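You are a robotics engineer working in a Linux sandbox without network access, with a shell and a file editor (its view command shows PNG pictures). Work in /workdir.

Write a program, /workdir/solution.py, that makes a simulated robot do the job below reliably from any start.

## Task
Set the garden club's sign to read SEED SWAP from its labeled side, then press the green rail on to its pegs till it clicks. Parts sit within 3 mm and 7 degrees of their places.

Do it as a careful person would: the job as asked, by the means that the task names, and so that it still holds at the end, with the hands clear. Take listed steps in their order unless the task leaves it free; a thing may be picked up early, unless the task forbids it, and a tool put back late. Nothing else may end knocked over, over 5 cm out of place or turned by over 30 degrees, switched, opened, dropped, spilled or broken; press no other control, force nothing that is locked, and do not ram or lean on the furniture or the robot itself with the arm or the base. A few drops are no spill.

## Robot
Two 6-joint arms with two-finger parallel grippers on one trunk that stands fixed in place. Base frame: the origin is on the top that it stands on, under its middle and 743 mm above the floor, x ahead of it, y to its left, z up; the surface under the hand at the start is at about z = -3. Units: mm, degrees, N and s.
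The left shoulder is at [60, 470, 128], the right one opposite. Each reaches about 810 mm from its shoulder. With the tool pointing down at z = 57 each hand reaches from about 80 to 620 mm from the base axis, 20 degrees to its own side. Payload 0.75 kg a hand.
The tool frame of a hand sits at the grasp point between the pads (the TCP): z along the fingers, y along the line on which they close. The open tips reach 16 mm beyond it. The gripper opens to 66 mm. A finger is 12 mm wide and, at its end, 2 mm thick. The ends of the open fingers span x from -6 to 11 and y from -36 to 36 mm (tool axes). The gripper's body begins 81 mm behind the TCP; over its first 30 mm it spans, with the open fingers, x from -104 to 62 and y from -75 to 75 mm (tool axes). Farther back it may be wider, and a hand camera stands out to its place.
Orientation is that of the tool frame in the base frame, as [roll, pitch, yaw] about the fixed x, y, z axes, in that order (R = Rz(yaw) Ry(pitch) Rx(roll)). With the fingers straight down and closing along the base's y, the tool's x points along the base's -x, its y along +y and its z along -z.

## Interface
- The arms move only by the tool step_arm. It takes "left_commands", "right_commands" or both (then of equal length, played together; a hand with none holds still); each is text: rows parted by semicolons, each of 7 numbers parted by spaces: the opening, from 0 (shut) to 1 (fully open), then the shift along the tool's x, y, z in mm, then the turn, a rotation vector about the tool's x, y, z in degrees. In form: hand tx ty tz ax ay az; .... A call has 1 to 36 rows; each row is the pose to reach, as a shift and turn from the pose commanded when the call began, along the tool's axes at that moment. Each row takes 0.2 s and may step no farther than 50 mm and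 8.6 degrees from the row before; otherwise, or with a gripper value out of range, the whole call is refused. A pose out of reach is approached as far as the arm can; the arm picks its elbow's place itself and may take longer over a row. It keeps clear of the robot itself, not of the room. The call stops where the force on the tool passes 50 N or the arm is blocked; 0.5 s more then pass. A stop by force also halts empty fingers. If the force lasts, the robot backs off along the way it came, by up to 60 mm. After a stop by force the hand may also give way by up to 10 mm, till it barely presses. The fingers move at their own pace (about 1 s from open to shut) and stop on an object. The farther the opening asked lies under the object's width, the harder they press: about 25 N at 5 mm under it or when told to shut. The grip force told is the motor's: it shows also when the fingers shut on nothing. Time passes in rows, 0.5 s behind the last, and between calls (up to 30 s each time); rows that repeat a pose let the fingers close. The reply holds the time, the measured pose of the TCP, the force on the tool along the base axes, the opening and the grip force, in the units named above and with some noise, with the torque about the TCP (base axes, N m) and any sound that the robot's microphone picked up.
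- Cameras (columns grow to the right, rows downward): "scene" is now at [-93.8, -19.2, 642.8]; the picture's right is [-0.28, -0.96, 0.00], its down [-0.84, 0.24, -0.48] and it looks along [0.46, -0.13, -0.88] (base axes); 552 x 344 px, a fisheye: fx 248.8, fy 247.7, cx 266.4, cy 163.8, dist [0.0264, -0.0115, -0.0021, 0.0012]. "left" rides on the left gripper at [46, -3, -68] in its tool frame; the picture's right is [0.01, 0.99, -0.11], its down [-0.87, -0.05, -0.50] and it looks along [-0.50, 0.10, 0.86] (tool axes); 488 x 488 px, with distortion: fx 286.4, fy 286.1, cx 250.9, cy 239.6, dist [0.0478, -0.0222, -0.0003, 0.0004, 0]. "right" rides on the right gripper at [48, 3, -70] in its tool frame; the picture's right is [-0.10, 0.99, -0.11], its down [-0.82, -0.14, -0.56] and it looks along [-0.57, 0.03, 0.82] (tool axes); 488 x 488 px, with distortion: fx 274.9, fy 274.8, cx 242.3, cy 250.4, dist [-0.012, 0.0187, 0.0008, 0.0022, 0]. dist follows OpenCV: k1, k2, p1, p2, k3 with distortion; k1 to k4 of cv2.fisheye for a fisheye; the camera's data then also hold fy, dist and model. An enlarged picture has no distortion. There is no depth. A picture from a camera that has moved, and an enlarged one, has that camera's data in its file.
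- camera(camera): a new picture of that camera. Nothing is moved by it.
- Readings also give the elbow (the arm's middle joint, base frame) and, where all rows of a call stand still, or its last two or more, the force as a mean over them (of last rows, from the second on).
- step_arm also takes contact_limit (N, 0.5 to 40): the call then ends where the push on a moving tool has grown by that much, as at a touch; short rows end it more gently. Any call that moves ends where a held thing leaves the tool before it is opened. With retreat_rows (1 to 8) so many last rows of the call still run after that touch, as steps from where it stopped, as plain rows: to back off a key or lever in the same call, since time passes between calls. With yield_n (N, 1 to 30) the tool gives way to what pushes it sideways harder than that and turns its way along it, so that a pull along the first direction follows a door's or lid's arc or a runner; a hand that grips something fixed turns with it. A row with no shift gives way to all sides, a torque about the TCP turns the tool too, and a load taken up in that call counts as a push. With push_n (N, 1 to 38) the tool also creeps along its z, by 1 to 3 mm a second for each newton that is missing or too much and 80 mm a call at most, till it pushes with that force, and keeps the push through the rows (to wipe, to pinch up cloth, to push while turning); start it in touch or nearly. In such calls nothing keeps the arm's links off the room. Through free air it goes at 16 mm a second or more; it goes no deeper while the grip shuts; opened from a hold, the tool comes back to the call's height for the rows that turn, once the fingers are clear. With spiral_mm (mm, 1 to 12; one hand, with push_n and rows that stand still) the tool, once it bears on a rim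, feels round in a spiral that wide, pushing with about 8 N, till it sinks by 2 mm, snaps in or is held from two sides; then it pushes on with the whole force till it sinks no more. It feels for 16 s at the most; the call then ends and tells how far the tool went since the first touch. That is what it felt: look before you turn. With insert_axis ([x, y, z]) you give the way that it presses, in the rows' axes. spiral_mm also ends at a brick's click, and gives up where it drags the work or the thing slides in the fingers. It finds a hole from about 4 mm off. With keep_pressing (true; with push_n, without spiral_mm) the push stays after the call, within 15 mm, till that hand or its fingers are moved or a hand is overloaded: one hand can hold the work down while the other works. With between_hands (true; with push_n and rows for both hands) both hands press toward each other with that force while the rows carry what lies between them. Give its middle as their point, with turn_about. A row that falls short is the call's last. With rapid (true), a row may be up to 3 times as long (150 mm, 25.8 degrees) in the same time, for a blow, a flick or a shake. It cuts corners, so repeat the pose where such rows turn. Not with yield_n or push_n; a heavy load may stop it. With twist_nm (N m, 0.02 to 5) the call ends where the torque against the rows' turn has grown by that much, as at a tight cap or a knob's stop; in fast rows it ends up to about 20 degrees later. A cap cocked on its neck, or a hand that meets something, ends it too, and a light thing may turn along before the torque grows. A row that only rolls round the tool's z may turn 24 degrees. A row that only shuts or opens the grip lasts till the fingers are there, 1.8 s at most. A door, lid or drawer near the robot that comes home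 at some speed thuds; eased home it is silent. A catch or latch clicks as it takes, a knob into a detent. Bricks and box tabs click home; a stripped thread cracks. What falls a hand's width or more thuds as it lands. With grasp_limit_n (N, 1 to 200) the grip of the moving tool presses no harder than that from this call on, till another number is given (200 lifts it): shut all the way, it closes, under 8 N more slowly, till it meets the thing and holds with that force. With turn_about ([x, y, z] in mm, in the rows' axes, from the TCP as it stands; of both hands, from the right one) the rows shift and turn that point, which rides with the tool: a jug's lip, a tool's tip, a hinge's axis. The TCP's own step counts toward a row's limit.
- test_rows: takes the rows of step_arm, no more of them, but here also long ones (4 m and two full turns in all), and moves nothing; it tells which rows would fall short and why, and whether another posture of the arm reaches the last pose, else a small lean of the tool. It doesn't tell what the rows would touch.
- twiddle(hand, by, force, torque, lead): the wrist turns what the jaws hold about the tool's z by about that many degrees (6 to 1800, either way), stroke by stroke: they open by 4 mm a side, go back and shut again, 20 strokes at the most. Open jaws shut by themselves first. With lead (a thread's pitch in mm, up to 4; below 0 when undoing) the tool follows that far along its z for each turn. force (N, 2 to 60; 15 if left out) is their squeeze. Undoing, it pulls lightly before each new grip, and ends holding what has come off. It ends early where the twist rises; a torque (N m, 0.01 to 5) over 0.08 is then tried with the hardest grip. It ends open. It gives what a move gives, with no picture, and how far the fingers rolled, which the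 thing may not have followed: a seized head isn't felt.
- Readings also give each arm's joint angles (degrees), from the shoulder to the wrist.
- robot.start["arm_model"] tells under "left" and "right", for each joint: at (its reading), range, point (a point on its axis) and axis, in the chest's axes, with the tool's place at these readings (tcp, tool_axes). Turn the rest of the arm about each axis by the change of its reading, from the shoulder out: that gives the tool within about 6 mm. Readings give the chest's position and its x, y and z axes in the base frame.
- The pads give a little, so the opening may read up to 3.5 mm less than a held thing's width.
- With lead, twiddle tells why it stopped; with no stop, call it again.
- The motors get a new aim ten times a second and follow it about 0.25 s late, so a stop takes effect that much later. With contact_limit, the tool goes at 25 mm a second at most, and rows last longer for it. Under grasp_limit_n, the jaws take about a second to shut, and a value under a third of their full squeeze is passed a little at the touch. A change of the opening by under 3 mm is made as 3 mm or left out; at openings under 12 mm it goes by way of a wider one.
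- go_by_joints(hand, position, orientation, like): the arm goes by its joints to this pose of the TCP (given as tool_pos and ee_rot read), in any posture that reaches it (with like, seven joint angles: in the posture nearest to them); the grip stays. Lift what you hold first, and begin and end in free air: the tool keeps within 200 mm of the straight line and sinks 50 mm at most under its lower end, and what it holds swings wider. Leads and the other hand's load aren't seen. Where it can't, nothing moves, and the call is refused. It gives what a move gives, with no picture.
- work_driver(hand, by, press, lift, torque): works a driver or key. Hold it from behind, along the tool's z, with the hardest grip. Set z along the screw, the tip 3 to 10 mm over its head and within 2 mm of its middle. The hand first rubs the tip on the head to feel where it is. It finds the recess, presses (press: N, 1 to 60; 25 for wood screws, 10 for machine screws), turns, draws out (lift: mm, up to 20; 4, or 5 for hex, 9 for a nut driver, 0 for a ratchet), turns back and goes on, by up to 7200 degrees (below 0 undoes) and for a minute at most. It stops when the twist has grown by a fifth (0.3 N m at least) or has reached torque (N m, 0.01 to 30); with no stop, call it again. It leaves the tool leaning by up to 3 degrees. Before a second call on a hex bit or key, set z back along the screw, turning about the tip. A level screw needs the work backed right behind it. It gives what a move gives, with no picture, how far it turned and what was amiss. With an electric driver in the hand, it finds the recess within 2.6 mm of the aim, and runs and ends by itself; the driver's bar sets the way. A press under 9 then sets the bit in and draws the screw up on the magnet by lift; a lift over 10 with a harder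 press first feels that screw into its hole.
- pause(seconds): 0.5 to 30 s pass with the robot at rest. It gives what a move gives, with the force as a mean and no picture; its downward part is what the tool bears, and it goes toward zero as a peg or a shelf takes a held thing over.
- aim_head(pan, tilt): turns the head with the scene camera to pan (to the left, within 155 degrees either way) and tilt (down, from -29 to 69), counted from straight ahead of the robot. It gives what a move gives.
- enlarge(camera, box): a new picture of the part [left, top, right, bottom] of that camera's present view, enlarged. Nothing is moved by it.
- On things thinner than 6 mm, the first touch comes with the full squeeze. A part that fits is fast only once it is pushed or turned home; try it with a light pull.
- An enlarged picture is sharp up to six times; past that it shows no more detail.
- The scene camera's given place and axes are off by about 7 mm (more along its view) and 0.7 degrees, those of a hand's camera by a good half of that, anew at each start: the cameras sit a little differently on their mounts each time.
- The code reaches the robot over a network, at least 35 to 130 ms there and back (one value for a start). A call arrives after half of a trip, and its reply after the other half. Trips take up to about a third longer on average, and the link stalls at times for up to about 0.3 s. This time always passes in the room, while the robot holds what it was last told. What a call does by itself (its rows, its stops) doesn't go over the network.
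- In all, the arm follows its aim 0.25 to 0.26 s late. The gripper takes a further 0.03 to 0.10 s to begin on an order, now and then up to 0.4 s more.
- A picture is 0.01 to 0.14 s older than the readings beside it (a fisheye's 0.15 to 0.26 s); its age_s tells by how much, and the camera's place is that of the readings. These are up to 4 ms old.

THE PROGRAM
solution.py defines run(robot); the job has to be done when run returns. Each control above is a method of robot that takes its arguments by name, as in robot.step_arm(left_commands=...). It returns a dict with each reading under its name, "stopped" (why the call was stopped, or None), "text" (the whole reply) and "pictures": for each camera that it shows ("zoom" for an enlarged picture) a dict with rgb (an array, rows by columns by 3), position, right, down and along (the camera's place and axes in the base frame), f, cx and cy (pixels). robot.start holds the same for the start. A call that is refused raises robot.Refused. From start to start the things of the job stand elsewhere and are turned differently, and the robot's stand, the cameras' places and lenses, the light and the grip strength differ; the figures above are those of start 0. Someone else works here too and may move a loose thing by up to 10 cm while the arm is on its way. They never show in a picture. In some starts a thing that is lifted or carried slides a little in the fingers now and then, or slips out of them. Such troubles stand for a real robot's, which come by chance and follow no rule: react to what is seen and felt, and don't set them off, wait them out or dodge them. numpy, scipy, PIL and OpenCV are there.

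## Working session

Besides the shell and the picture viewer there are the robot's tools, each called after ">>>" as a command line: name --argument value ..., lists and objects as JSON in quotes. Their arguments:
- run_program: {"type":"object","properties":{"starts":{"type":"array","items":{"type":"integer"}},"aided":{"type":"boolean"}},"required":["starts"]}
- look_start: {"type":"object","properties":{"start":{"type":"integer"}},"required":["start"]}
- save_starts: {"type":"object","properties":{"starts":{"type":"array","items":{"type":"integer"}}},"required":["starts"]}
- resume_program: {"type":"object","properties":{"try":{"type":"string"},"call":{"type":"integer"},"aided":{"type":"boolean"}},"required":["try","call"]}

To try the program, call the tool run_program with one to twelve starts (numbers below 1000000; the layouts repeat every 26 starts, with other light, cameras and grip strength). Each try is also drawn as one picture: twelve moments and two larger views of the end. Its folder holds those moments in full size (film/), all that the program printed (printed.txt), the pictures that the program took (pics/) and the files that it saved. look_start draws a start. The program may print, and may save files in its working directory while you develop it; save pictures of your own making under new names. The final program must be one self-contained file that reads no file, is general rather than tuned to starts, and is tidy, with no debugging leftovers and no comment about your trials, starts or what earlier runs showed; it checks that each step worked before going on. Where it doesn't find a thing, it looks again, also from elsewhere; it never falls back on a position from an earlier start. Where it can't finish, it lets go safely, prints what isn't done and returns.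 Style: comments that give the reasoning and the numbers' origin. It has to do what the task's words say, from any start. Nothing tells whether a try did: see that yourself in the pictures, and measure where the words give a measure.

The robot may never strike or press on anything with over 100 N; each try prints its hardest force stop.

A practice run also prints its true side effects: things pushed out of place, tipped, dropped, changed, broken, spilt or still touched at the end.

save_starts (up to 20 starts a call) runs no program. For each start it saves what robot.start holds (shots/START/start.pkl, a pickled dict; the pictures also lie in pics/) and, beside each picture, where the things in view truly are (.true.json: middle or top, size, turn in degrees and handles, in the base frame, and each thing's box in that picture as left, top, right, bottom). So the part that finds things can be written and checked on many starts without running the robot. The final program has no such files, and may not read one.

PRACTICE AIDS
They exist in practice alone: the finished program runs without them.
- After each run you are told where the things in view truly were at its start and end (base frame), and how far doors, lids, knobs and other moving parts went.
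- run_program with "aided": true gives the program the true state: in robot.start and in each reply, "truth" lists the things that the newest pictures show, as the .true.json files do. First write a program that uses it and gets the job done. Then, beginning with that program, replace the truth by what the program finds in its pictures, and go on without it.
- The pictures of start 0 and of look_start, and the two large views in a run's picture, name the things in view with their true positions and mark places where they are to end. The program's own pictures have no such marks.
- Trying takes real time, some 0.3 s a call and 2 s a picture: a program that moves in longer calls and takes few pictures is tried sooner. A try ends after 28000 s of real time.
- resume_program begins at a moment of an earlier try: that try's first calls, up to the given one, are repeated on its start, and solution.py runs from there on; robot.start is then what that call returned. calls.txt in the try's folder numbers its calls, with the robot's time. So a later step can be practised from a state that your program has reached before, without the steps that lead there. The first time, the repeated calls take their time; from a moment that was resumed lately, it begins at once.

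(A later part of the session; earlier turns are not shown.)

```bash
cd /workdir; cat src/25_letters.py src/30_world.py src/40_arm.py
```

```text
# ------------------------------------------------------------------ reading
# The tiles' typeface in cells of 1.5 mm. B and R are here so that they are
# not taken for a D, E or P.
LETTERS = "ABDEPRSW"
TYPEFACE = """
....####.... .#######.... .#######.... ..########.. .########... .#######.... ...#####.... .##.....##....###.
....####.... .#########.. .#########.. ..########.. .#########.. .#########.. ..########.. .###....###...###.
....####.... .##########. .##########. ..########.. .##########. .#########.. .#########.. .###...####...###.
....####.... .###...####. .###...####. ..###....... .###...####. .###...####. .###...####. .###...####...###.
...######... .###....###. .###....###. ..###....... .###....###. .###....###. .###...####. .###...####...###.
...######... .###....###. .###....###. ..###....... .###....###. .###....###. .###....###. ..###..####..###..
...######... .###....###. .###....###. ..###....... .###....###. .###....###. .####....... ..###..#####.###..
...######... .###...####. .###....###. ..####...... .###...####. .###...####. .#####...... ..###.######.###..
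..#######... .#########.. .###....###. ..#######... .##########. .#########.. ..#####..... ..###.######.###..
..####.###.. .#########.. .###....###. ..#######... .#########.. .#########.. ...#####.... ..###.##########..
..###..###.. .##########. .###....###. ..#######... .########... .########... ....#####... ..#######.######..
..###..###.. .###...####. .###....###. ..####...... .####....... .###..###... .....#####.. ...#####..#####...
..########.. .###....###. .###....###. ..###....... .###........ .###..###... ......#####. ...#####..#####...
.##########. .###....###. .###....###. ..###....... .###........ .###..####.. ..##...####. ...#####..#####...
.##########. .###....###. .###....###. ..###....... .###........ .###...###.. .###....###. ...#####..#####...
.####..####. .###....###. .###....###. ..###....... .###........ .###...###.. .###....###. ...#####...####...
.###....###. .###....###. .###...####. ..####...... .###........ .###...####. .####..####. ...####....####...
.###....###. .##########. .#########.. ..########.. .###........ .###...####. ..#########. ....###....###....
####....#### .#########.. .#########.. ..########.. .###........ .###....###. ..########.. ....###....###....
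.##.....#### .########... .#######.... ..########.. .###........ .###....###. ....#####... ....###.....##....
"""
CELL = 1.5
LETTER_MIDDLE = 38.7      # its height on a tile


def glyph(letter):
    """A letter's ink, 24 by 20 cells, blurred like a picture of it."""
    ink = np.array([[c == "#" for c in row] for row in TYPEFACE.split()[LETTERS.index(letter)::len(LETTERS)]])
    margin = (20 - ink.shape[1]) // 2
    return cv2.GaussianBlur(np.pad(ink * 1.0, ((2, 2), (margin, margin))), (0, 0), 0.7)


def in_sight(view, bodies, points):
    rays = points - view.eye
    free = cast(bodies, view.eye, rays / norm(rays)[:, None])[0] > norm(rays) - 0.5
    return free & view.shows(view.project(points)[0])


def read_face(view, bodies, tile, back):
    """How well a face's likeliest letter matches (0 to 1), and that letter.
    A blank or hidden face matches none."""
    down, across = np.mgrid[-11.5:12, -9.5:10].reshape(2, -1) * CELL
    face = tile.world @ pose(turn=(0, 0, 180 * back))
    cells = np.c_[across, np.full(len(down), -TILE[1] / 2), LETTER_MIDDLE - down]
    if in_sight(view, bodies, apply(face, cells * tile.size)).mean() < 0.97:
        return 0.0, None
    shifts = np.array([[x, 0, z] for x in np.arange(-2.25, 2.3, 0.75) for z in np.arange(-3.75, 3.8, 0.75)])
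    red = view.colours(apply(face, (cells + shifts[:, None]) * tile.size))[..., 0]     # green ink is darkest in red
    ink = 1 - red / red.mean(1, keepdims=True)
    glyphs = np.array([glyph(letter).ravel() for letter in LETTERS])
    glyphs = (glyphs - glyphs.mean(1, keepdims=True)) / glyphs.std(1, keepdims=True)
    # A letter's contrast is about 0.35; the 0.08 keeps faint shading from matching.
    match = (ink @ glyphs.T / len(down) / np.hypot(ink.std(1, keepdims=True), 0.08)).max(0)
    return match.max(), LETTERS[match.argmax()]


def label_greenness(view, bodies, stand, back):
    """How much greener the middle of a side of the stand is than the wood
    next to it: the label is green and 150 mm long. None if that is hidden."""
    x, z = np.mgrid[-140:141:4, 10:20:2].reshape(2, -1)
    points = apply(stand.world, np.c_[x, np.full(len(x), STAND[1] / 2 * (1 if back else -1)), z] * stand.size)
    seen, green = in_sight(view, bodies, points), tints(view.colours(points))[2]
    middle, ends = seen & (np.abs(x) < 65), seen & (np.abs(x) > 85)
    if min(middle.sum(), ends.sum()) < 25:
        return None
    return np.median(green[middle]) - np.median(green[ends])


# ------------------------------------------- the table, by the scene camera
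class Trouble(Exception):
    """A step did not work; the message says which."""


TOP_Z = -3.0     # the model's table top. Hands find their true height over it in their own pictures.
AREA = ((40, 640), (-580, 580))     # the top in front of the robot, in x and y


def enlarged(robot, name, lens, points, margin):
    """An undistorted picture round points given in the camera's frame."""
    radius = norm(points[:, :2]) + 1e-9
    angle = np.minimum(np.arctan2(radius, points[:, 2]), 1.4)
    reach = angle if lens.get("model") == "fisheye" else np.tan(angle)
    uv = points[:, :2] * (reach / radius)[:, None] * lens["f"] + [lens["cx"], lens["cy"]]
    size = np.array(lens["rgb"].shape[1::-1])
    low = np.clip(uv.min(0) - margin, 0, size - 60)
    high = np.clip(uv.max(0) + margin, low + 60, size)
    return robot.enlarge(camera=name, box=[int(v) for v in (*low, *high)])["pictures"]["zoom"]


def corners(*bodies):
    return np.array([body.point(*np.where(corner, high, low))
                     for body in bodies for low, high, _ in body.boxes for corner in np.ndindex(2, 2, 2)])


def sliding(mm, degrees):
    """The freedom of a thing that stays flat on what it stands on."""
    return [mm, mm, 0, 0, 0, degrees]


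class World:
    """Where the stand, the holders, the tiles and the rail are."""

    def __init__(self, robot):
        self.robot = robot
        self.lens = robot.start["pictures"]["scene"]
        self.eye = Frame()
        self.stand, self.holders, self.rail = Rack(True), [Rack(False), Rack(False)], Rail()
        self.racks = [self.stand] + self.holders
        self.tiles = []
        for holder in self.holders:
            for slot in range(len(holder.slots)):
                self.tiles.append(Tile(1.0))
                holder.take(self.tiles[-1], slot, False)
        self.head, self.surveyed = None, False

    @property
    def bodies(self):
        """All parts but the tiles that are neither in a slot nor in a hand."""
        return self.racks + [self.rail] + [tile for tile in self.tiles if tile.parent is not None]

    @property
    def bars(self):
        """The long parts that lie on the top."""
        return [body for body in [self.rail] + self.racks if body.parent is None]

    @property
    def scale(self):
        return self.stand.size

    def family(self, body):
        return [b for b in self.bodies if b.rides_on(body)]

    def picture(self, points, margin=8):
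        return enlarged(self.robot, "scene", self.lens, apply(inv(self.eye.world), points), margin)

    def overview(self):
        (near, far), (right, left) = AREA
        middle = (near + far) / 2
        return View(self.picture(np.array([[near, 0, 0], [far, 0, 0], [middle, right, 0], [middle, left, 0]]), 0), self.eye)

    def close_view(self, body):
        return View(self.picture(corners(*self.family(body))), self.eye)

    def find_bar(self, view, body, known):
        """Puts a body where a bar of its colour and size shows best, apart from
        the known bodies. Returns the length that it has there."""
        cell = 4.0
        xs, ys = (np.arange(low, high, cell) for low, high in AREA)
        grid = np.stack(np.meshgrid(xs, ys, [TOP_Z + body.dims[2] / 2], indexing="ij"), -1)[:, :, 0]
        uv = view.project(grid)[0]
        taken = cast(known, view.eye, view.rays(uv.reshape(-1, 2)))[1].reshape(grid.shape[:2]) != TABLE
        plan = (lookup(view.maps()[body is self.rail], uv) * view.shows(uv) * ~taken).astype(np.float32)
        length, width = body.dims[0] * body.size, body.dims[1] * body.size + 8     # a side face shows too
        span = np.arange(-62, 63) * cell
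        best = (-np.inf,)
        for yaw in np.radians(np.arange(-180, 0, 2)):
            along = np.abs(span[:, None] * np.cos(yaw) + span * np.sin(yaw)) - length / 2
            across = np.abs(span * np.cos(yaw) - span[:, None] * np.sin(yaw)) - width / 2
            outside = np.maximum(along, across)
            kernel = ((outside <= 0) - 0.5 * ((outside > 0) & (outside < 12))) / np.sum(outside <= 0)
            score = cv2.filter2D(plan, -1, kernel.astype(np.float32), borderType=cv2.BORDER_CONSTANT)
            best = max(best, (score.max(), yaw, score.argmax()))
        found = pose([*grid.reshape(-1, 3)[best[2], :2], TOP_Z], (0, 0, np.degrees(best[1])))
        # Both ends look alike: keep the way round that is nearer the last known one.
        if found[:3, 0] @ body.world[:3, 0] < 0:
            found = found @ pose(turn=(0, 0, 180))
        body.parent, body.local = None, found
        spots = apply(inv(found), grid[plan > 0.5])
        spots = spots[(np.abs(spots[:, 1]) < width / 2) & (np.abs(spots[:, 0]) < 0.6 * length), 0]
        if len(spots) < 20:
            return length
        ends = np.percentile(spots, [2, 98])
        if body is self.rail and np.ptp(ends) > 0.8 * length:
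            body.local = found @ pose([ends.mean(), 0, 0])
        return np.ptp(ends) / 0.96

    def rescale(self, factor):
        """Enlarges all parts alike, each about its own place."""
        for body in self.bodies:
            body.size *= factor
            if body.parent is not None:
                body.local[:3, 3] *= factor

    def fit_with_camera(self, views, spread, reaches):
        """Fits all parts together with the camera's tilt and distance. A picture
        can't tell a nearer camera from larger parts, so the camera's given
        place is kept and the difference goes into the parts' scale."""
        place = self.eye.world[:3, 3]
        rig = Frame(pose([250, 0, TOP_Z]))
        self.eye.attach(rig)
        free = {rig: [0, 0, 20, 0.5, 0.5, 0]}
        free.update({body: sliding(spread, spread / 3) for body in self.bars})
        fit = Fit(views, self.bodies, free, reaches)
        self.eye.attach(None)
        seen_from = self.eye.local[:3, 3].copy()
        factor = (place[2] - TOP_Z) / (seen_from[2] - TOP_Z)
        self.rescale(factor)
        for frame in self.bars + [self.eye]:
            frame.local[:3, 3] = place + (frame.local[:3, 3] - seen_from) * factor
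        return fit

    def find_all(self, view):
        """The rail comes first, as its length gives the size of the rest."""
        known = []
        for body in self.bars:
            body.local = pose(turn=(0, 0, -90))      # its -y side towards the robot
            length = self.find_bar(view, body, known)
            if body is self.rail:
                self.rescale(np.clip(length / RAIL[0], 0.9, 1.1) / self.scale)
            known += self.family(body)

    def find_moved(self, view):
        """A part keeps its last place unless it shows better where its colour is."""
        for body in self.bars:
            last = body.local
            self.find_bar(view, body, [other for other in self.bodies if not other.rides_on(body)])
            guesses = [last] + [body.local @ pose([0, y, 0]) for y in (0, -12, 12)]     # tiles hide its far half
            body.local = best_fit([view], self.bodies, {body: sliding(10, 3)}, (10, 6, 4, 3),
                                  body, guesses, self.family(body))[2][body]

    def survey(self):
        """Finds the parts that lie on the top, if need be with the head turned
        otherwise, and returns a close view of each. The hands have to be away."""
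        for head in ((0, 60), (10, 54), (-10, 66)):
            if head != self.head:
                self.robot.aim_head(pan=head[0], tilt=head[1])
                self.head, self.eye.local = head, camera_pose(self.robot.camera(camera="scene")["pictures"]["scene"])
            view = self.overview()
            (self.find_moved if self.surveyed else self.find_all)(view)
            self.fit_with_camera([view], 10, (10, 6, 4, 3))
            views = {body: self.close_view(body) for body in self.bars}
            fit = self.fit_with_camera(list(views.values()), 4, (10, 6, 3, 3))
            missing = [body.name for body in self.bars if fit.support(body)[0] < 0.6]
            if not missing:
                self.surveyed = True
                return views
        raise Trouble("the scene camera doesn't find the " + " and the ".join(missing))


# ------------------------------------------------------------------ the arms
OPEN = 66.0
JOINTS = [0, 1, 3, 4, 5, 6]      # the third of the seven readings is a dummy
# Outline of an open finger as its own camera sees it, in the tool frame with y
# counted from the pad: rear edge, tip and front edge.
FINGER_EDGES = (((-7.3, 0, -20), (-1.1, 0, 17.4)), ((-1.1, 0, 17.4), (9, 0, 17.3)), ((9.3, 2, 16), (18.1, 12.7, -20)))
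# Two hulls, a little too large, round the blade and the root of a finger.
FINGER_HULLS = (((-2.5, -0.5, 18.5), (10, -0.5, 18.5), (10, 3, 18.5), (-15, 0.5, -55), (25, 0.5, -45), (25, 23, -45), (-15, 23, -55)),
                ((31, 4, -47), (31, 45, -47), (-15, 1, -47), (-15, 45, -47), (31, 4, -62), (31, 45, -62), (-15, 1, -66)))
PAD = np.array([4.0, 0.0, 0.0])      # middle of the pads in the tool frame
TIP = PAD + [0, 0, 17]
STICTION = np.array([0.2, 0.7, 0.45, 0.42, 0.45, 0.3])     # a joint breaks loose once its aim is this far off
TRAVEL_Z = 175.0      # with the tool this high, a tile in it passes 25 mm over the pegs


def pointing_down(yaw, lean=0.0):
    """The tool's turn with the fingers down and its camera on the side that
    `yaw` points to. With a lean the fingers slant away from the camera."""
    return pose(turn=(0, 0, yaw)) @ pose(turn=(180, 0, 0)) @ pose(turn=(0, -lean, 0))


class Arm:
    """One arm. Poses given to it are true ones, in the World's frame."""

    def __init__(self, robot, name):
        self.robot, self.name = robot, name
        self.side = 1 if name == "left" else -1
        start = robot.start
        model = start["arm_model"][name]
        chest = pose(start["chest position"])
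        chest[:3, :3] = np.array(start["chest axes"]).T
        self.model_angles = np.array(model["at"])[JOINTS]
        self.limits = np.array(model["range"])[JOINTS]
        self.pivots = apply(chest, np.array(model["point"])[JOINTS])
        self.axes = np.array(model["axis"])[JOINTS] @ chest[:3, :3].T
        self.axes /= norm(self.axes)[:, None]
        self.model_tool = pose(apply(chest, model["tcp"]))
        self.model_tool[:3, :3] = Rotation.from_matrix(chest[:3, :3] @ np.array(model["tool_axes"]).T).as_matrix()

        self.reply = start
        self.angles = self.model_angles.copy()      # where the motors are
        self.aim = self.angles.copy()               # where they were last sent
        # What the pictures show beyond the readings: true joint angles less the
        # motors', then a shift and turn of the tool along the base axes.
        self.bend, self.offset = np.zeros(6), np.zeros(6)
        self.doubt = np.diag(np.square([2.5] * 6 + [8, 8, 8, 0.5, 0.5, 0.5]))
        self.angles_seen = self.angles
        self.drift = np.zeros(6)      # each call shifts the aims by a little more or less than it was told
        self.opening = OPEN
        self.held, self.taken_from = None, None
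        self.heard_click = False
        self.lens = start["pictures"][name]
        self.hand = Frame(self.forward(self.angles)[0])
        self.pads = Frame(pose(PAD), self.hand)      # what is held rides on this, and slides with it
        self.eye = Frame(inv(self.hand.local) @ camera_pose(self.lens), self.hand)
        self.calibrated = self.calibrate()

    @property
    def pose(self):
        return self.hand.local

    @property
    def width(self):
        return self.reply[self.name + "_gripper_width"]

    @property
    def force(self):
        return np.array(self.reply[self.name + "_wrist_force"])

    def forward(self, angles):
        """The tool's pose, and its shift and turn per degree of each joint."""
        T, axes, pivots = np.eye(4), [], []
        for axis, pivot, angle in zip(self.axes, self.pivots, angles - self.model_angles):
            axes.append(T[:3, :3] @ axis)
            pivots.append(apply(T, pivot))
            turn = pose(turn=axis * angle)
            turn[:3, 3] = pivot - turn[:3, :3] @ pivot
            T = T @ turn
        T = T @ self.model_tool
        return T, np.hstack([np.radians(np.cross(axes, T[:3, 3] - pivots)), axes]).T

    def solve(self, goal, seed=None):
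        """Joint angles for a pose, or None if it is out of reach."""
        if seed is None:      # elbow up, the shoulder and the last joint turned roughly right
            def bearing(T):
                return np.degrees(np.arctan2(*(T[:3, 3] - self.pivots[0])[1::-1]))
            swing = bearing(goal) - bearing(self.model_tool)
            roll = self.model_angles[5] + self.side * (yaw_of(goal) - yaw_of(self.model_tool) - swing)
            angles = self.solve(goal, np.array([self.model_angles[0] - self.side * swing, 10, 85, 0, 85, roll]))
            return None if angles is None else (angles + 180) % 360 - 180
        angles = seed.astype(float)
        for _ in range(30):
            T, J = self.forward(angles)
            error = gap(T, goal)
            if np.abs(error).max() < 0.005:
                return angles
            step = np.linalg.solve(J.T @ J + 1e-4 * np.eye(6), J.T @ error)
            angles = angles + step / max(1.0, np.abs(step).max() / 20)
        return None

    def reaches(self, goal):
        """Whether a pose leaves every joint room for corrections and keeps
        the wrist and the elbow away from their straight positions."""
        angles = self.solve(goal)
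        if angles is None:
            return False
        room = np.minimum(angles - self.limits[:, 0], self.limits[:, 1] - angles)
        return bool(np.all(room > [5, 5, 33, 100, 6, 9]) and angles[4] > 20)

    def within_reach(self, goal):
        """That pose, or one drawn towards the shoulder or pushed from it till the arm reaches it."""
        inwards = (self.pivots[0] - goal[:3, 3]) * [1, 1, 0]
        for distance in sorted(range(-60, 150, 10), key=abs):
            drawn = pose(inwards / norm(inwards) * distance) @ goal
            if self.reaches(drawn):
                return drawn
        return goal

    def true_pose(self, angles):
        return displaced(self.forward(angles + self.bend)[0], self.offset)

    def motor_angles(self, goal, near=None):
        angles = self.solve(displaced(goal, -self.offset), None if near is None else near + self.bend)
        if angles is None:
            raise Trouble(f"a place is out of the {self.name} arm's reach")
        return np.clip(angles - self.bend, self.limits[:, 0] + 1, self.limits[:, 1] - 1)

    def seen_at(self, seen):
        """Takes over a pose found in a picture. A Kalman filter shares the
        difference out between bend and offset, which change as the arm travels."""
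        change = np.square([0.2] * 6 + [2, 2, 2, 0.3, 0.3, 0.3])
        self.doubt = self.doubt + np.diag(change) * (0.2 + norm(self.angles - self.angles_seen) / 50)
        self.angles_seen = self.angles
        J = np.c_[self.forward(self.angles + self.bend)[1], np.eye(6)]
        gain = self.doubt @ J.T @ np.linalg.inv(J @ self.doubt @ J.T)
        self.doubt = self.doubt - gain @ J @ self.doubt
        self.bend = self.bend + gain[:6] @ gap(self.true_pose(self.angles), seen)
        self.offset = gap(self.forward(self.angles + self.bend)[0], seen)
        self.hand.local = seen

    def read(self, reply):
        self.reply = reply
        self.angles = np.array(reply[self.name + "_joint angles"])[JOINTS]
        self.hand.local = self.true_pose(self.angles)
        sounds = " ".join(line for line in reply["text"].splitlines() if line.startswith("heard"))
        self.heard_click |= "snap" in sounds or "click" in sounds

    def rows(self, aims):
        """The rows of step_arm for a list of joint aims."""
        origin = inv(self.forward(self.aim)[0])
        rows = [[self.opening / OPEN, *twist(origin @ self.forward(aim)[0])] for aim in aims]
        return "; ".join(" ".join(f"{v:.3f}" for v in row) for row in rows)

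    def send(self, aims):
        for first in range(0, len(aims), 36):
            part = aims[first:first + 36]
            self.read(self.robot.step_arm(**{self.name + "_commands": self.rows(part)}))
            self.aim = part[-1]
            if self.reply["stopped"]:
                self.aim = self.angles
                raise Trouble(f"the {self.name} arm was stopped: {self.reply['stopped']}")

    def aim_for(self, angles, way=0):
        """The aims that bring the joints to these angles counting up (way 1) or
        down (-1), or that hold them there without strain (0). The degrees are
        from free moves; the shoulder's grow with the hand's distance from it."""
        out = norm((self.forward(angles)[0][:3, 3] - self.pivots[0])[:2])
        sag = np.array([0, out / 410 - 0.1, 0.5, 0, 0, 0])
        friction = np.array([0.12, out / 750 + 0.1, 0.45, 0.12, 0.15, 0.12])
        return angles + self.drift - sag + way * friction

    def learn_drift(self, goal):
        """Under half of a miss is put down to drift: the rest is chance."""
        self.drift = np.clip(self.drift + 0.4 * np.clip(goal - self.angles, -0.6, 0.6), -1.5, 1.5)

    def run(self, path, free=True):
        """Follows a path of joint angles; `free` tells that it ends without touching anything."""
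        ways = np.clip(np.diff([self.angles, *path], axis=0) / 0.03, -1, 1)
        aims = [self.aim_for(angles, way) for angles, way in zip(path, ways)]
        self.send(aims + [aims[-1], self.aim_for(path[-1])])
        if free:
            self.learn_drift(path[-1])

    def move(self, goal, step=20.0, free=True):
        """Goes the straight way to a pose, `step` mm a row at most."""
        way = gap(self.pose, goal)
        count = int(max(norm(way[:3]) / step, norm(way[3:]) / 6)) + 1
        path = [self.angles]
        for share in np.arange(1, count + 1) / count:
            path.append(self.motor_angles(displaced(self.pose, share * way), path[-1]))
        self.run(path[1:], free)

    def swing(self, goal):
        """Goes to a pose in free air by the joints, so that the wrist turns
        the way round that it can. Such a path bulges upwards, never down."""
        stops = np.array([self.angles] * 2 + [self.motor_angles(goal)] * 2)
        if abs(np.diff(stops[:, 5] - stops[:, 0])[1]) > 45:
            # The gripper's body sweeps 130 mm round the tool. At 68 degrees
            # of the first joint the tool is 230 mm from the head's mast.
            stops[1:3, 0] = np.minimum(stops[1:3, 0], 68)
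        path = []
        for a, b in zip(stops, stops[1:]):
            poses = [self.true_pose(angles) for angles in np.linspace(a, b, 5)]
            ways = np.array([gap(A, B) for A, B in zip(poses, poses[1:])])
            count = int(np.ceil(4 * max(norm(ways[:, :3]).max() / 32, norm(ways[:, 3:]).max() / 6.5) - 1e-3))
            path += list(np.linspace(a, b, count + 1)[1:])
        self.run(path or [self.angles])

    def small_step(self, point, way, joints, kept):
        """The angles at which a point that rides with the tool has gone the
        `kept` parts of a way (a shift and a turn), by these joints alone."""
        J = self.forward(self.angles + self.bend)[1]
        J[:3] += np.radians(np.cross(J[3:].T, point - self.pose[:3, 3])).T
        goal = self.angles.copy()
        goal[joints] += np.linalg.solve(J[np.ix_(kept, joints)], way[kept])
        return goal

    def nudge(self, point, way):
        """Shifts a point sideways by a few millimetres, and turns it about the
        vertical. Shoulder and elbow have the most friction and stay still; the
        tool tilts by 0.3 degrees a millimetre instead. A dying wiggle breaks
        the other joints loose and lands them within about 0.1 degree."""
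        goal = self.small_step(point, way, [0, 4, 5], [0, 1, 5])
        wiggle = STICTION * np.clip((goal - self.angles) / 0.08, -1, 1)
        self.send([self.aim_for(goal) + share * wiggle for share in (1.6, -1, 0.5, 0)])
        self.learn_drift(goal)

    def lift(self, point, height):
        """Moves a point slowly up or down by up to 20 mm; the elbow stays still."""
        goal = self.small_step(point, np.r_[height * UP, 0, 0, 0], [0, 1, 4, 5], [0, 1, 2, 5])
        self.run(np.linspace(self.angles, goal, int(abs(height) / 3) + 2)[1:], free=False)

    def grip(self, opening):
        rows = 2 + int(abs(opening - self.width) / 15)     # the fingers take 1 s for their whole way
        self.opening = opening
        self.send([self.aim] * rows)

    def feels(self, thing):
        """Whether the opening suits a thing; the pads give by up to 3.5 mm."""
        return -4 < self.width - thing.dims[1] * thing.size < 3

    def grasp(self, thing):
        self.grip(0.0)
        if not self.feels(thing):
            width = self.width
            self.grip(min(width + 25, OPEN))
            raise Trouble(f"the fingers shut to {width} mm and not on the {thing.name}")
        self.held, self.taken_from = thing, thing.world
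        self.pads.local = pose(PAD)
        thing.attach(self.pads)
        # The fingers have drawn it to their middle and laid it flat on the pads.
        normal = thing.local[:3, 1] * np.sign(thing.local[1, 1])
        thing.local = pose(turn=np.degrees(np.cross(normal, [0, 1, 0]))) @ thing.local
        thing.local[1, 3] = 0

    def holding(self, goal):
        """The tool's pose with which the held thing has that pose."""
        return goal @ inv(self.held.world) @ self.pose

    def release(self):
        """Takes the strain off first, so that the hand doesn't spring."""
        self.send([self.aim_for(self.angles)])
        self.held.attach(None)
        self.held = None
        self.grip(min(self.width + 23, OPEN))

    def rise(self):
        """Goes up to where it can travel; the first 45 mm clear what is between the fingers."""
        height = TRAVEL_Z - self.pose[2, 3]
        if height > 45 and not self.reaches(raised(self.pose, height)):
            self.move(raised(self.pose, 45), 12)
        if height > 10:
            self.move(self.within_reach(raised(self.pose, TRAVEL_Z - self.pose[2, 3])), 15)

    @property
    def rest(self):
        """In front of its shoulder, where it hides nothing and leaves room for the other arm."""
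        return pose([290, 500 * self.side, 260]) @ pointing_down(180)

    def go_to_rest(self):
        """This call takes a pose in the base frame, so afterwards the aims are known exactly."""
        turn = Rotation.from_matrix(self.rest[:3, :3]).as_euler("xyz", degrees=True)
        aim = self.solve(self.rest)
        self.read(self.robot.go_by_joints(hand=self.name, position=self.rest[:3, 3].tolist(),
                                          orientation=turn.tolist(), like=np.insert(aim, 2, 0).tolist()))
        self.aim, self.drift = aim, np.zeros(6)

    def park(self):
        if norm(gap(self.pose, self.rest)) > 40:
            self.rise()
            self.swing(self.rest)
            self.go_to_rest()

    def picture(self):
        height, width = self.lens["rgb"].shape[:2]
        return self.robot.enlarge(camera=self.name, box=[0, 0, width, height])["pictures"]["zoom"]

    def calibrate(self):
        """Finds where the camera truly sits, from the outline of the open fingers."""
        fingers = Frame(parent=self.hand)
        for side in (-1, 1):
            for edge in FINGER_EDGES:
                ends = (np.array(edge) + [0, self.width / 2, 0]) * [1, side, 1]
                fingers.add_edge(*ends[::-side], rim=True)
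        view, given, results = View(self.picture(), self.eye), self.eye.local, []
        for shift in np.vstack([np.zeros(3), np.diag([4, 4, 7]), -np.diag([4, 4, 7])]):
            self.eye.local = given @ pose(shift)
            fit = Fit([view], [fingers], {self.eye: [4, 4, 6, 0.3, 0.3, 0.3]}, (24, 12, 6, 3))
            results.append((fit.support()[0], self.eye.local))
        share, found = max(results, key=lambda result: result[0])
        self.eye.local = found if share > 0.75 else given
        return share > 0.75

    def view(self, points=None):
        """A picture, enlarged round some points if given, with the fingers masked."""
        picture = self.picture() if points is None else enlarged(
            self.robot, self.name, self.lens, apply(inv(self.eye.world), points), 25)
        view = View(picture, self.eye)
        near = 1 if self.eye.local[1, 3] > 0 else -1
        for side in (-near, near):
            if self.held and side == near:      # the held thing's top shows in front of the far finger
                x, y, z = self.held.dims
                view.mark([self.held.point(a * min(x / 2 + 6, 25), b * (y / 2 + 1), z) for a in (-1, 1) for b in (-1, 1)], 1)
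            for hull in FINGER_HULLS:
                view.mark(apply(self.pose, (np.array(hull) + [0, self.width / 2, 0]) * [1, side, 1]), 0)
        return view
```

```bash
cd /workdir; cat src/45_look.py src/50_plan.py src/55_stock.py
```

```text
# -------------------------------------------------- looking with a hand camera
# How far a held tile may shift from one picture to the next, and how far when
# it has slid. The pads leave it free only in the plane between them.
IN_HAND = [0.3, 0.1, 0.3, 0.3, 1.5, 0.3]
SLID = [1.0, 0.1, 3.0, 0.3, 3.0, 0.3]
SLIDES = sorted(product((-4, -2, 0, 2, 4, 6, 8, 10, 13), (0, -5, 5)), key=lambda slide: (abs(slide[1]), abs(slide[0])))


def look(world, arm, anchor, zoom=None, after_travel=False, loose=None):
    """Finds the hand's true pose against one thing, the anchor, and that of a
    tile in the hand; returns the Fit. `zoom` gives points to enlarge in a
    second picture, `loose` more things whose poses are to be found."""
    loose = {**({arm.pads: IN_HAND} if arm.held in world.tiles else {}), **(loose or {})}
    views = [arm.view()] + ([] if zoom is None else [arm.view(np.array(zoom))])
    # The other things help, but are known only to the scene camera's 2 mm; tiles have play in their slots.
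    free = {body: sliding(2, 0.5) for body in world.bars if body is not anchor}
    free.update({tile: [0.3, 0.3, 0, 0.5, 0, 1] for tile in world.tiles if tile.parent in world.racks})
    free.update({**loose, arm.hand: [8, 8, 8, 3, 3, 3] if after_travel else [3, 3, 3, 0.7, 0.7, 0.7]})
    turns, shifts, reaches = [arm.pose], [(0, 0), (-4, 0), (4, 0)], (12, 6, 3, 3)
    if after_travel:
        turns.append(arm.eye.world @ pose(turn=swing_to_match(views[0], world.bodies, 8)) @ inv(arm.eye.local))
        # One edge is easily taken for the next, so there are more guesses along the row and in height.
        shifts = [(0, 0), (-7, 0), (7, 0), (0, -10), (0, 10), (-14, 0), (14, 0), (0, -20), (0, 20), (-21, 0), (21, 0)]
        reaches = (20, 10, 5, 3, 3)
    guesses = [pose(anchor.world[:3, 0] * along + UP * up) @ T for (along, up), T in product(shifts, turns)]
    share, fit, found = best_fit(views, world.bodies, free, reaches, arm.hand, guesses, world.family(anchor))
    if share < 0.55:
        raise Trouble(f"the {arm.name} hand's camera doesn't find the {anchor.name} where it was")
    arm.seen_at(found[arm.hand])
    if arm.held in world.tiles and fit.support(arm.held)[0] < 0.85:      # it has slid, if another pose matches far better
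        guesses = [inv(arm.pose) @ raised(arm.pads.world, -down) @ pose(turn=(0, turn, 0)) for down, turn in SLIDES]
        share, _, slid = best_fit(views, world.bodies, {arm.pads: SLID}, (8, 4, 3), arm.pads, guesses, [arm.held], 0.95)
        if share > max(0.8, fit.support(arm.held)[0] + 0.1):
            dbg('SLID', '%.2f %.2f' % (fit.support(arm.held)[0], share), twist(inv(arm.pads.local) @ slid[arm.pads]))
            found.update(slid)
    for body in loose:
        body.local = found[body]
    return fit


# ------------------------------------------------------- which tile goes when
GRIP_DEPTH = 10.0      # pads' middle under a tile's top: the fingers cover its upper 27 mm
CLEAR_Z = 120.0        # what is carried passes 25 mm over the pegs
LEANS = {0: 0.0, 12: 0.05, -12: 0.6, 22: 2.2}     # lean of the hand in the tile's plane, and its cost

Place = namedtuple("Place", "rack slot")
# A side is +1 or -1: where along the rack's x the hand's camera is.
Move = namedtuple("Move", "arm lean source source_side target target_side")


def grip_pose(place, side, lean):
    """The tool's pose while it holds, by its faces, a tile that sits in a place."""
    rack, slot = place
    grip = pose([0, 0, TILE[2] * rack.size - GRIP_DEPTH]) @ pointing_down(90 - 90 * side, lean) @ pose(-PAD)
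    return rack.world @ rack.seat(slot) @ grip


def carrying_height(rack):
    """How far a tile has to rise from its seat to pass over everything."""
    return CLEAR_Z - TOP_Z - rack.floor * rack.size


def sees_foot(arm, lean):
    """Whether the hand's camera, as it sits, shows the slot's end ahead of a held tile."""
    end = apply(inv(pointing_down(0, lean) @ pose(-PAD) @ arm.eye.local), [TILE[0] / 2 + 5, 0, GRIP_DEPTH - TILE[2]])
    return end[1] / end[2] * arm.lens["f"] + arm.lens["cy"] > 5


class Planner:
    """Neither arm reaches everywhere, nor with its hand both ways round, so
    a tile may have to be put down in a free slot and be taken anew. A state
    tells for each tile its place's number and whether it faces backwards."""

    def __init__(self, world, arms):
        self.tiles = [tile for tile in world.tiles if tile.parent in world.racks]
        self.places = [Place(rack, slot) for rack in world.racks for slot in range(len(rack.slots))]
        self.moves = [[] for _ in self.places]      # from each place: target, whether it turns the tile, cost, move
        for arm, (lean, cost) in product(arms, LEANS.items()):
            cost += 0 if sees_foot(arm, lean) else 3
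            grips = [(k, side) for (k, place), side in product(enumerate(self.places), (1, -1))
                     if all(arm.reaches(raised(grip_pose(place, side, lean), z)) for z in (carrying_height(place.rack), 0))]
            for (a, side_a), (b, side_b) in product(grips, grips):
                move = Move(arm, lean, self.places[a], side_a, self.places[b], side_b)
                half_turn = side_a * side_b * (move.source.rack.world[:3, 0] @ move.target.rack.world[:3, 0]) < 0
                self.moves[a].append((b, side_a != side_b, 1 + cost + 0.05 * half_turn, move))
        # Least cost between any two positions of one tile, were all slots free.
        self.distance = np.full((len(self.places), 2) * 2, 1e3)
        for a, turned in np.ndindex(self.distance.shape[:2]):
            for b, turns, cost, _ in self.moves[a] + [(a, False, 0, None)]:
                self.distance[a, turned, b, turned ^ turns] = min(cost, self.distance[a, turned, b, turned ^ turns])
        for k, turned in np.ndindex(self.distance.shape[:2]):
            self.distance = np.minimum(self.distance, self.distance[..., k, turned, None, None] + self.distance[k, turned])
        # Tiles of one letter may go to either of its slots; spare ones end where they began.
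        self.groups = [([i for i, tile in enumerate(self.tiles) if tile.letter == letter],
                        tuple((slot, 0) for slot in range(len(TEXT)) if TEXT[slot] == letter)) for letter in sorted(set(TEXT))]
        self.groups += [([i], ((self.places.index(tile.home[:2]), int(tile.home[2])),))
                        for i, tile in enumerate(self.tiles) if tile.letter not in set(TEXT)]

    def plan(self, width=250):
        """The cheapest moves that a beam search finds."""
        @lru_cache(None)
        def left_for(positions, goals):
            return min(sum(float(self.distance[p + g]) for p, g in zip(chosen, goals))
                       for chosen in permutations(positions, len(goals)))

        def left(state, groups):
            return sum(left_for(tuple(state[i] for i in members), goals) for members, goals in groups)

        start = tuple((self.places.index((tile.parent, tile.slot)), int(tile.turned)) for tile in self.tiles)
        beam = [(0.0, left(start, self.groups), start, [])]
        for _ in range(30):
            found = {}
            for spent, to_go, state, moves in beam:
                if to_go < 0.5:
                    return moves
                for group in self.groups:
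                    others = to_go - left(state, [group])
                    for i in group[0]:
                        for after, cost, move in self.steps(state, i):
                            if spent + cost < found.get(after, (np.inf,))[0]:
                                found[after] = (spent + cost, others + left(after, [group]), after, moves + [move])
            beam = sorted(found.values(), key=lambda entry: entry[0] + 1.2 * entry[1])[:width]
        raise Trouble("the arms can't bring every tile to its slot")

    def steps(self, state, i):
        source, turned = state[i]
        taken = {place for place, _ in state} - {source}
        for target, turns, cost, move in self.moves[source]:
            if target not in taken:
                # Within a word, a neighbour on the camera's side hides the slot's end.
                beside = target + move.target_side
                hidden = target < len(TEXT) and beside in taken and beside // 4 == target // 4
                yield state[:i] + ((target, turned ^ turns),) + state[i + 1:], cost + 0.4 * hidden, move


# ------------------------------------------------------- which tile is where
def make_room(arms, arm=None):
    """Parks all arms but this one."""
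    for other in arms:
        if other is not arm:
            other.park()


def slot_is_filled(view, rack, slot):
    """A tile hides the wood behind its slot; wood is warmer than ivory by 0.4 or more."""
    def warmth(y, z):
        points = [rack.point(rack.slots[slot] + x, y, rack.dims[2] + z) for x in range(-12, 13, 2)]
        return np.median(tints(view.colours(np.array(points)))[1])

    front = np.sign(apply(inv(rack.world), view.eye)[1])
    dbg('warmth', rack.name, slot, round(float(warmth(16 * front, 0) - warmth(0, 20)), 2), rack.tiles[slot] is not None)
    return warmth(16 * front, 0) - warmth(0, 20) > 0.18


def note_letters(world, views):
    """Names the tiles whose letters show, and turns their frames to match."""
    for tile in world.tiles:
        if views and tile.parent in world.racks:
            match, letter, back = max(((*read_face(view, world.bodies, tile, back), back)
                                       for view in views for back in (False, True)), key=lambda reading: reading[0])
            if match > 0.7:      # letters match by over 0.9, blank faces by under 0.2
                tile.letter, tile.read = letter, True
                tile.parent.take(tile, tile.slot, tile.turned != back)


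def take_stock(world, arms):
    """Checks the model against the scene camera's pictures, and returns these."""
    make_room(arms)
    views = world.survey()
    filled = {(rack, slot): slot_is_filled(views[rack], rack, slot)
              for rack in world.racks for slot in range(len(rack.slots))}
    for rack, slot in filled:
        tile = rack.tiles[slot]
        if tile and not filled[rack, slot]:
            rack.tiles[slot], tile.parent, tile.read = None, None, False
    strays = [tile for tile in world.tiles if tile.parent is None]
    for rack, slot in filled:
        if filled[rack, slot] and not rack.tiles[slot] and strays:
            rack.take(strays.pop(), slot, False)
    note_letters(world, views.values())
    return views


def look_from_behind(world, arms, rack, x):
    """Pictures of the side of a rack that is turned away from the scene camera."""
    away = np.sign(rack.world[0, 1])
    nearest = sorted(arms, key=lambda arm: -arm.side * rack.point(x, 0, 0)[1])
    for (distance, lean), arm in product(((86, 25), (60, 20), (30, 15), (0, 10)), nearest):
        goal = pose(rack.point(x, away * distance, 195)) @ pointing_down(yaw_of(rack.world) + 90 * away, lean)
        if arm.reaches(goal):
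            make_room(arms, arm)
            arm.opening = OPEN
            arm.swing(goal)
            row = [rack.point(x + dx, 0, z) for dx in (-135, 135) for z in (20, 80)]
            return look(world, arm, rack, row, after_travel=True).views
    return []


def read_letters(world, arms):
    """Reads the tiles that face away, if need be from more than one place."""
    for rack, shift in product(world.racks, (0, 30, -30, 60)):
        unread = [rack.slots[tile.slot] for tile in rack.tiles if tile and not tile.read]
        if unread:
            middle = np.sign(unread[0]) * 96 * rack.is_stand      # of a word, or of the holder
            note_letters(world, look_from_behind(world, arms, rack, middle + shift))
    letters = [tile.letter for tile in world.tiles if tile.parent is not None]
    missing = sorted({letter for letter in TEXT if letters.count(letter) < TEXT.count(letter)})
    if missing:
        raise Trouble("no tile was found for " + ", ".join(missing))


def find_label(world, arms, view):
    """Turns the stand's frame so that its -y side is the labeled one."""
    stand = world.stand
    for x in (None, -50, 50):
        views = [view] if x is None else look_from_behind(world, arms, stand, x)
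        for seen, back in product(views, (False, True)):
            if (label_greenness(seen, world.bodies, stand, back) or 0) > 0.12:     # half of a label's
                stand.local = stand.local @ pose(turn=(0, 0, 180 * back))
                return
    raise Trouble("the stand's label wasn't found")
```

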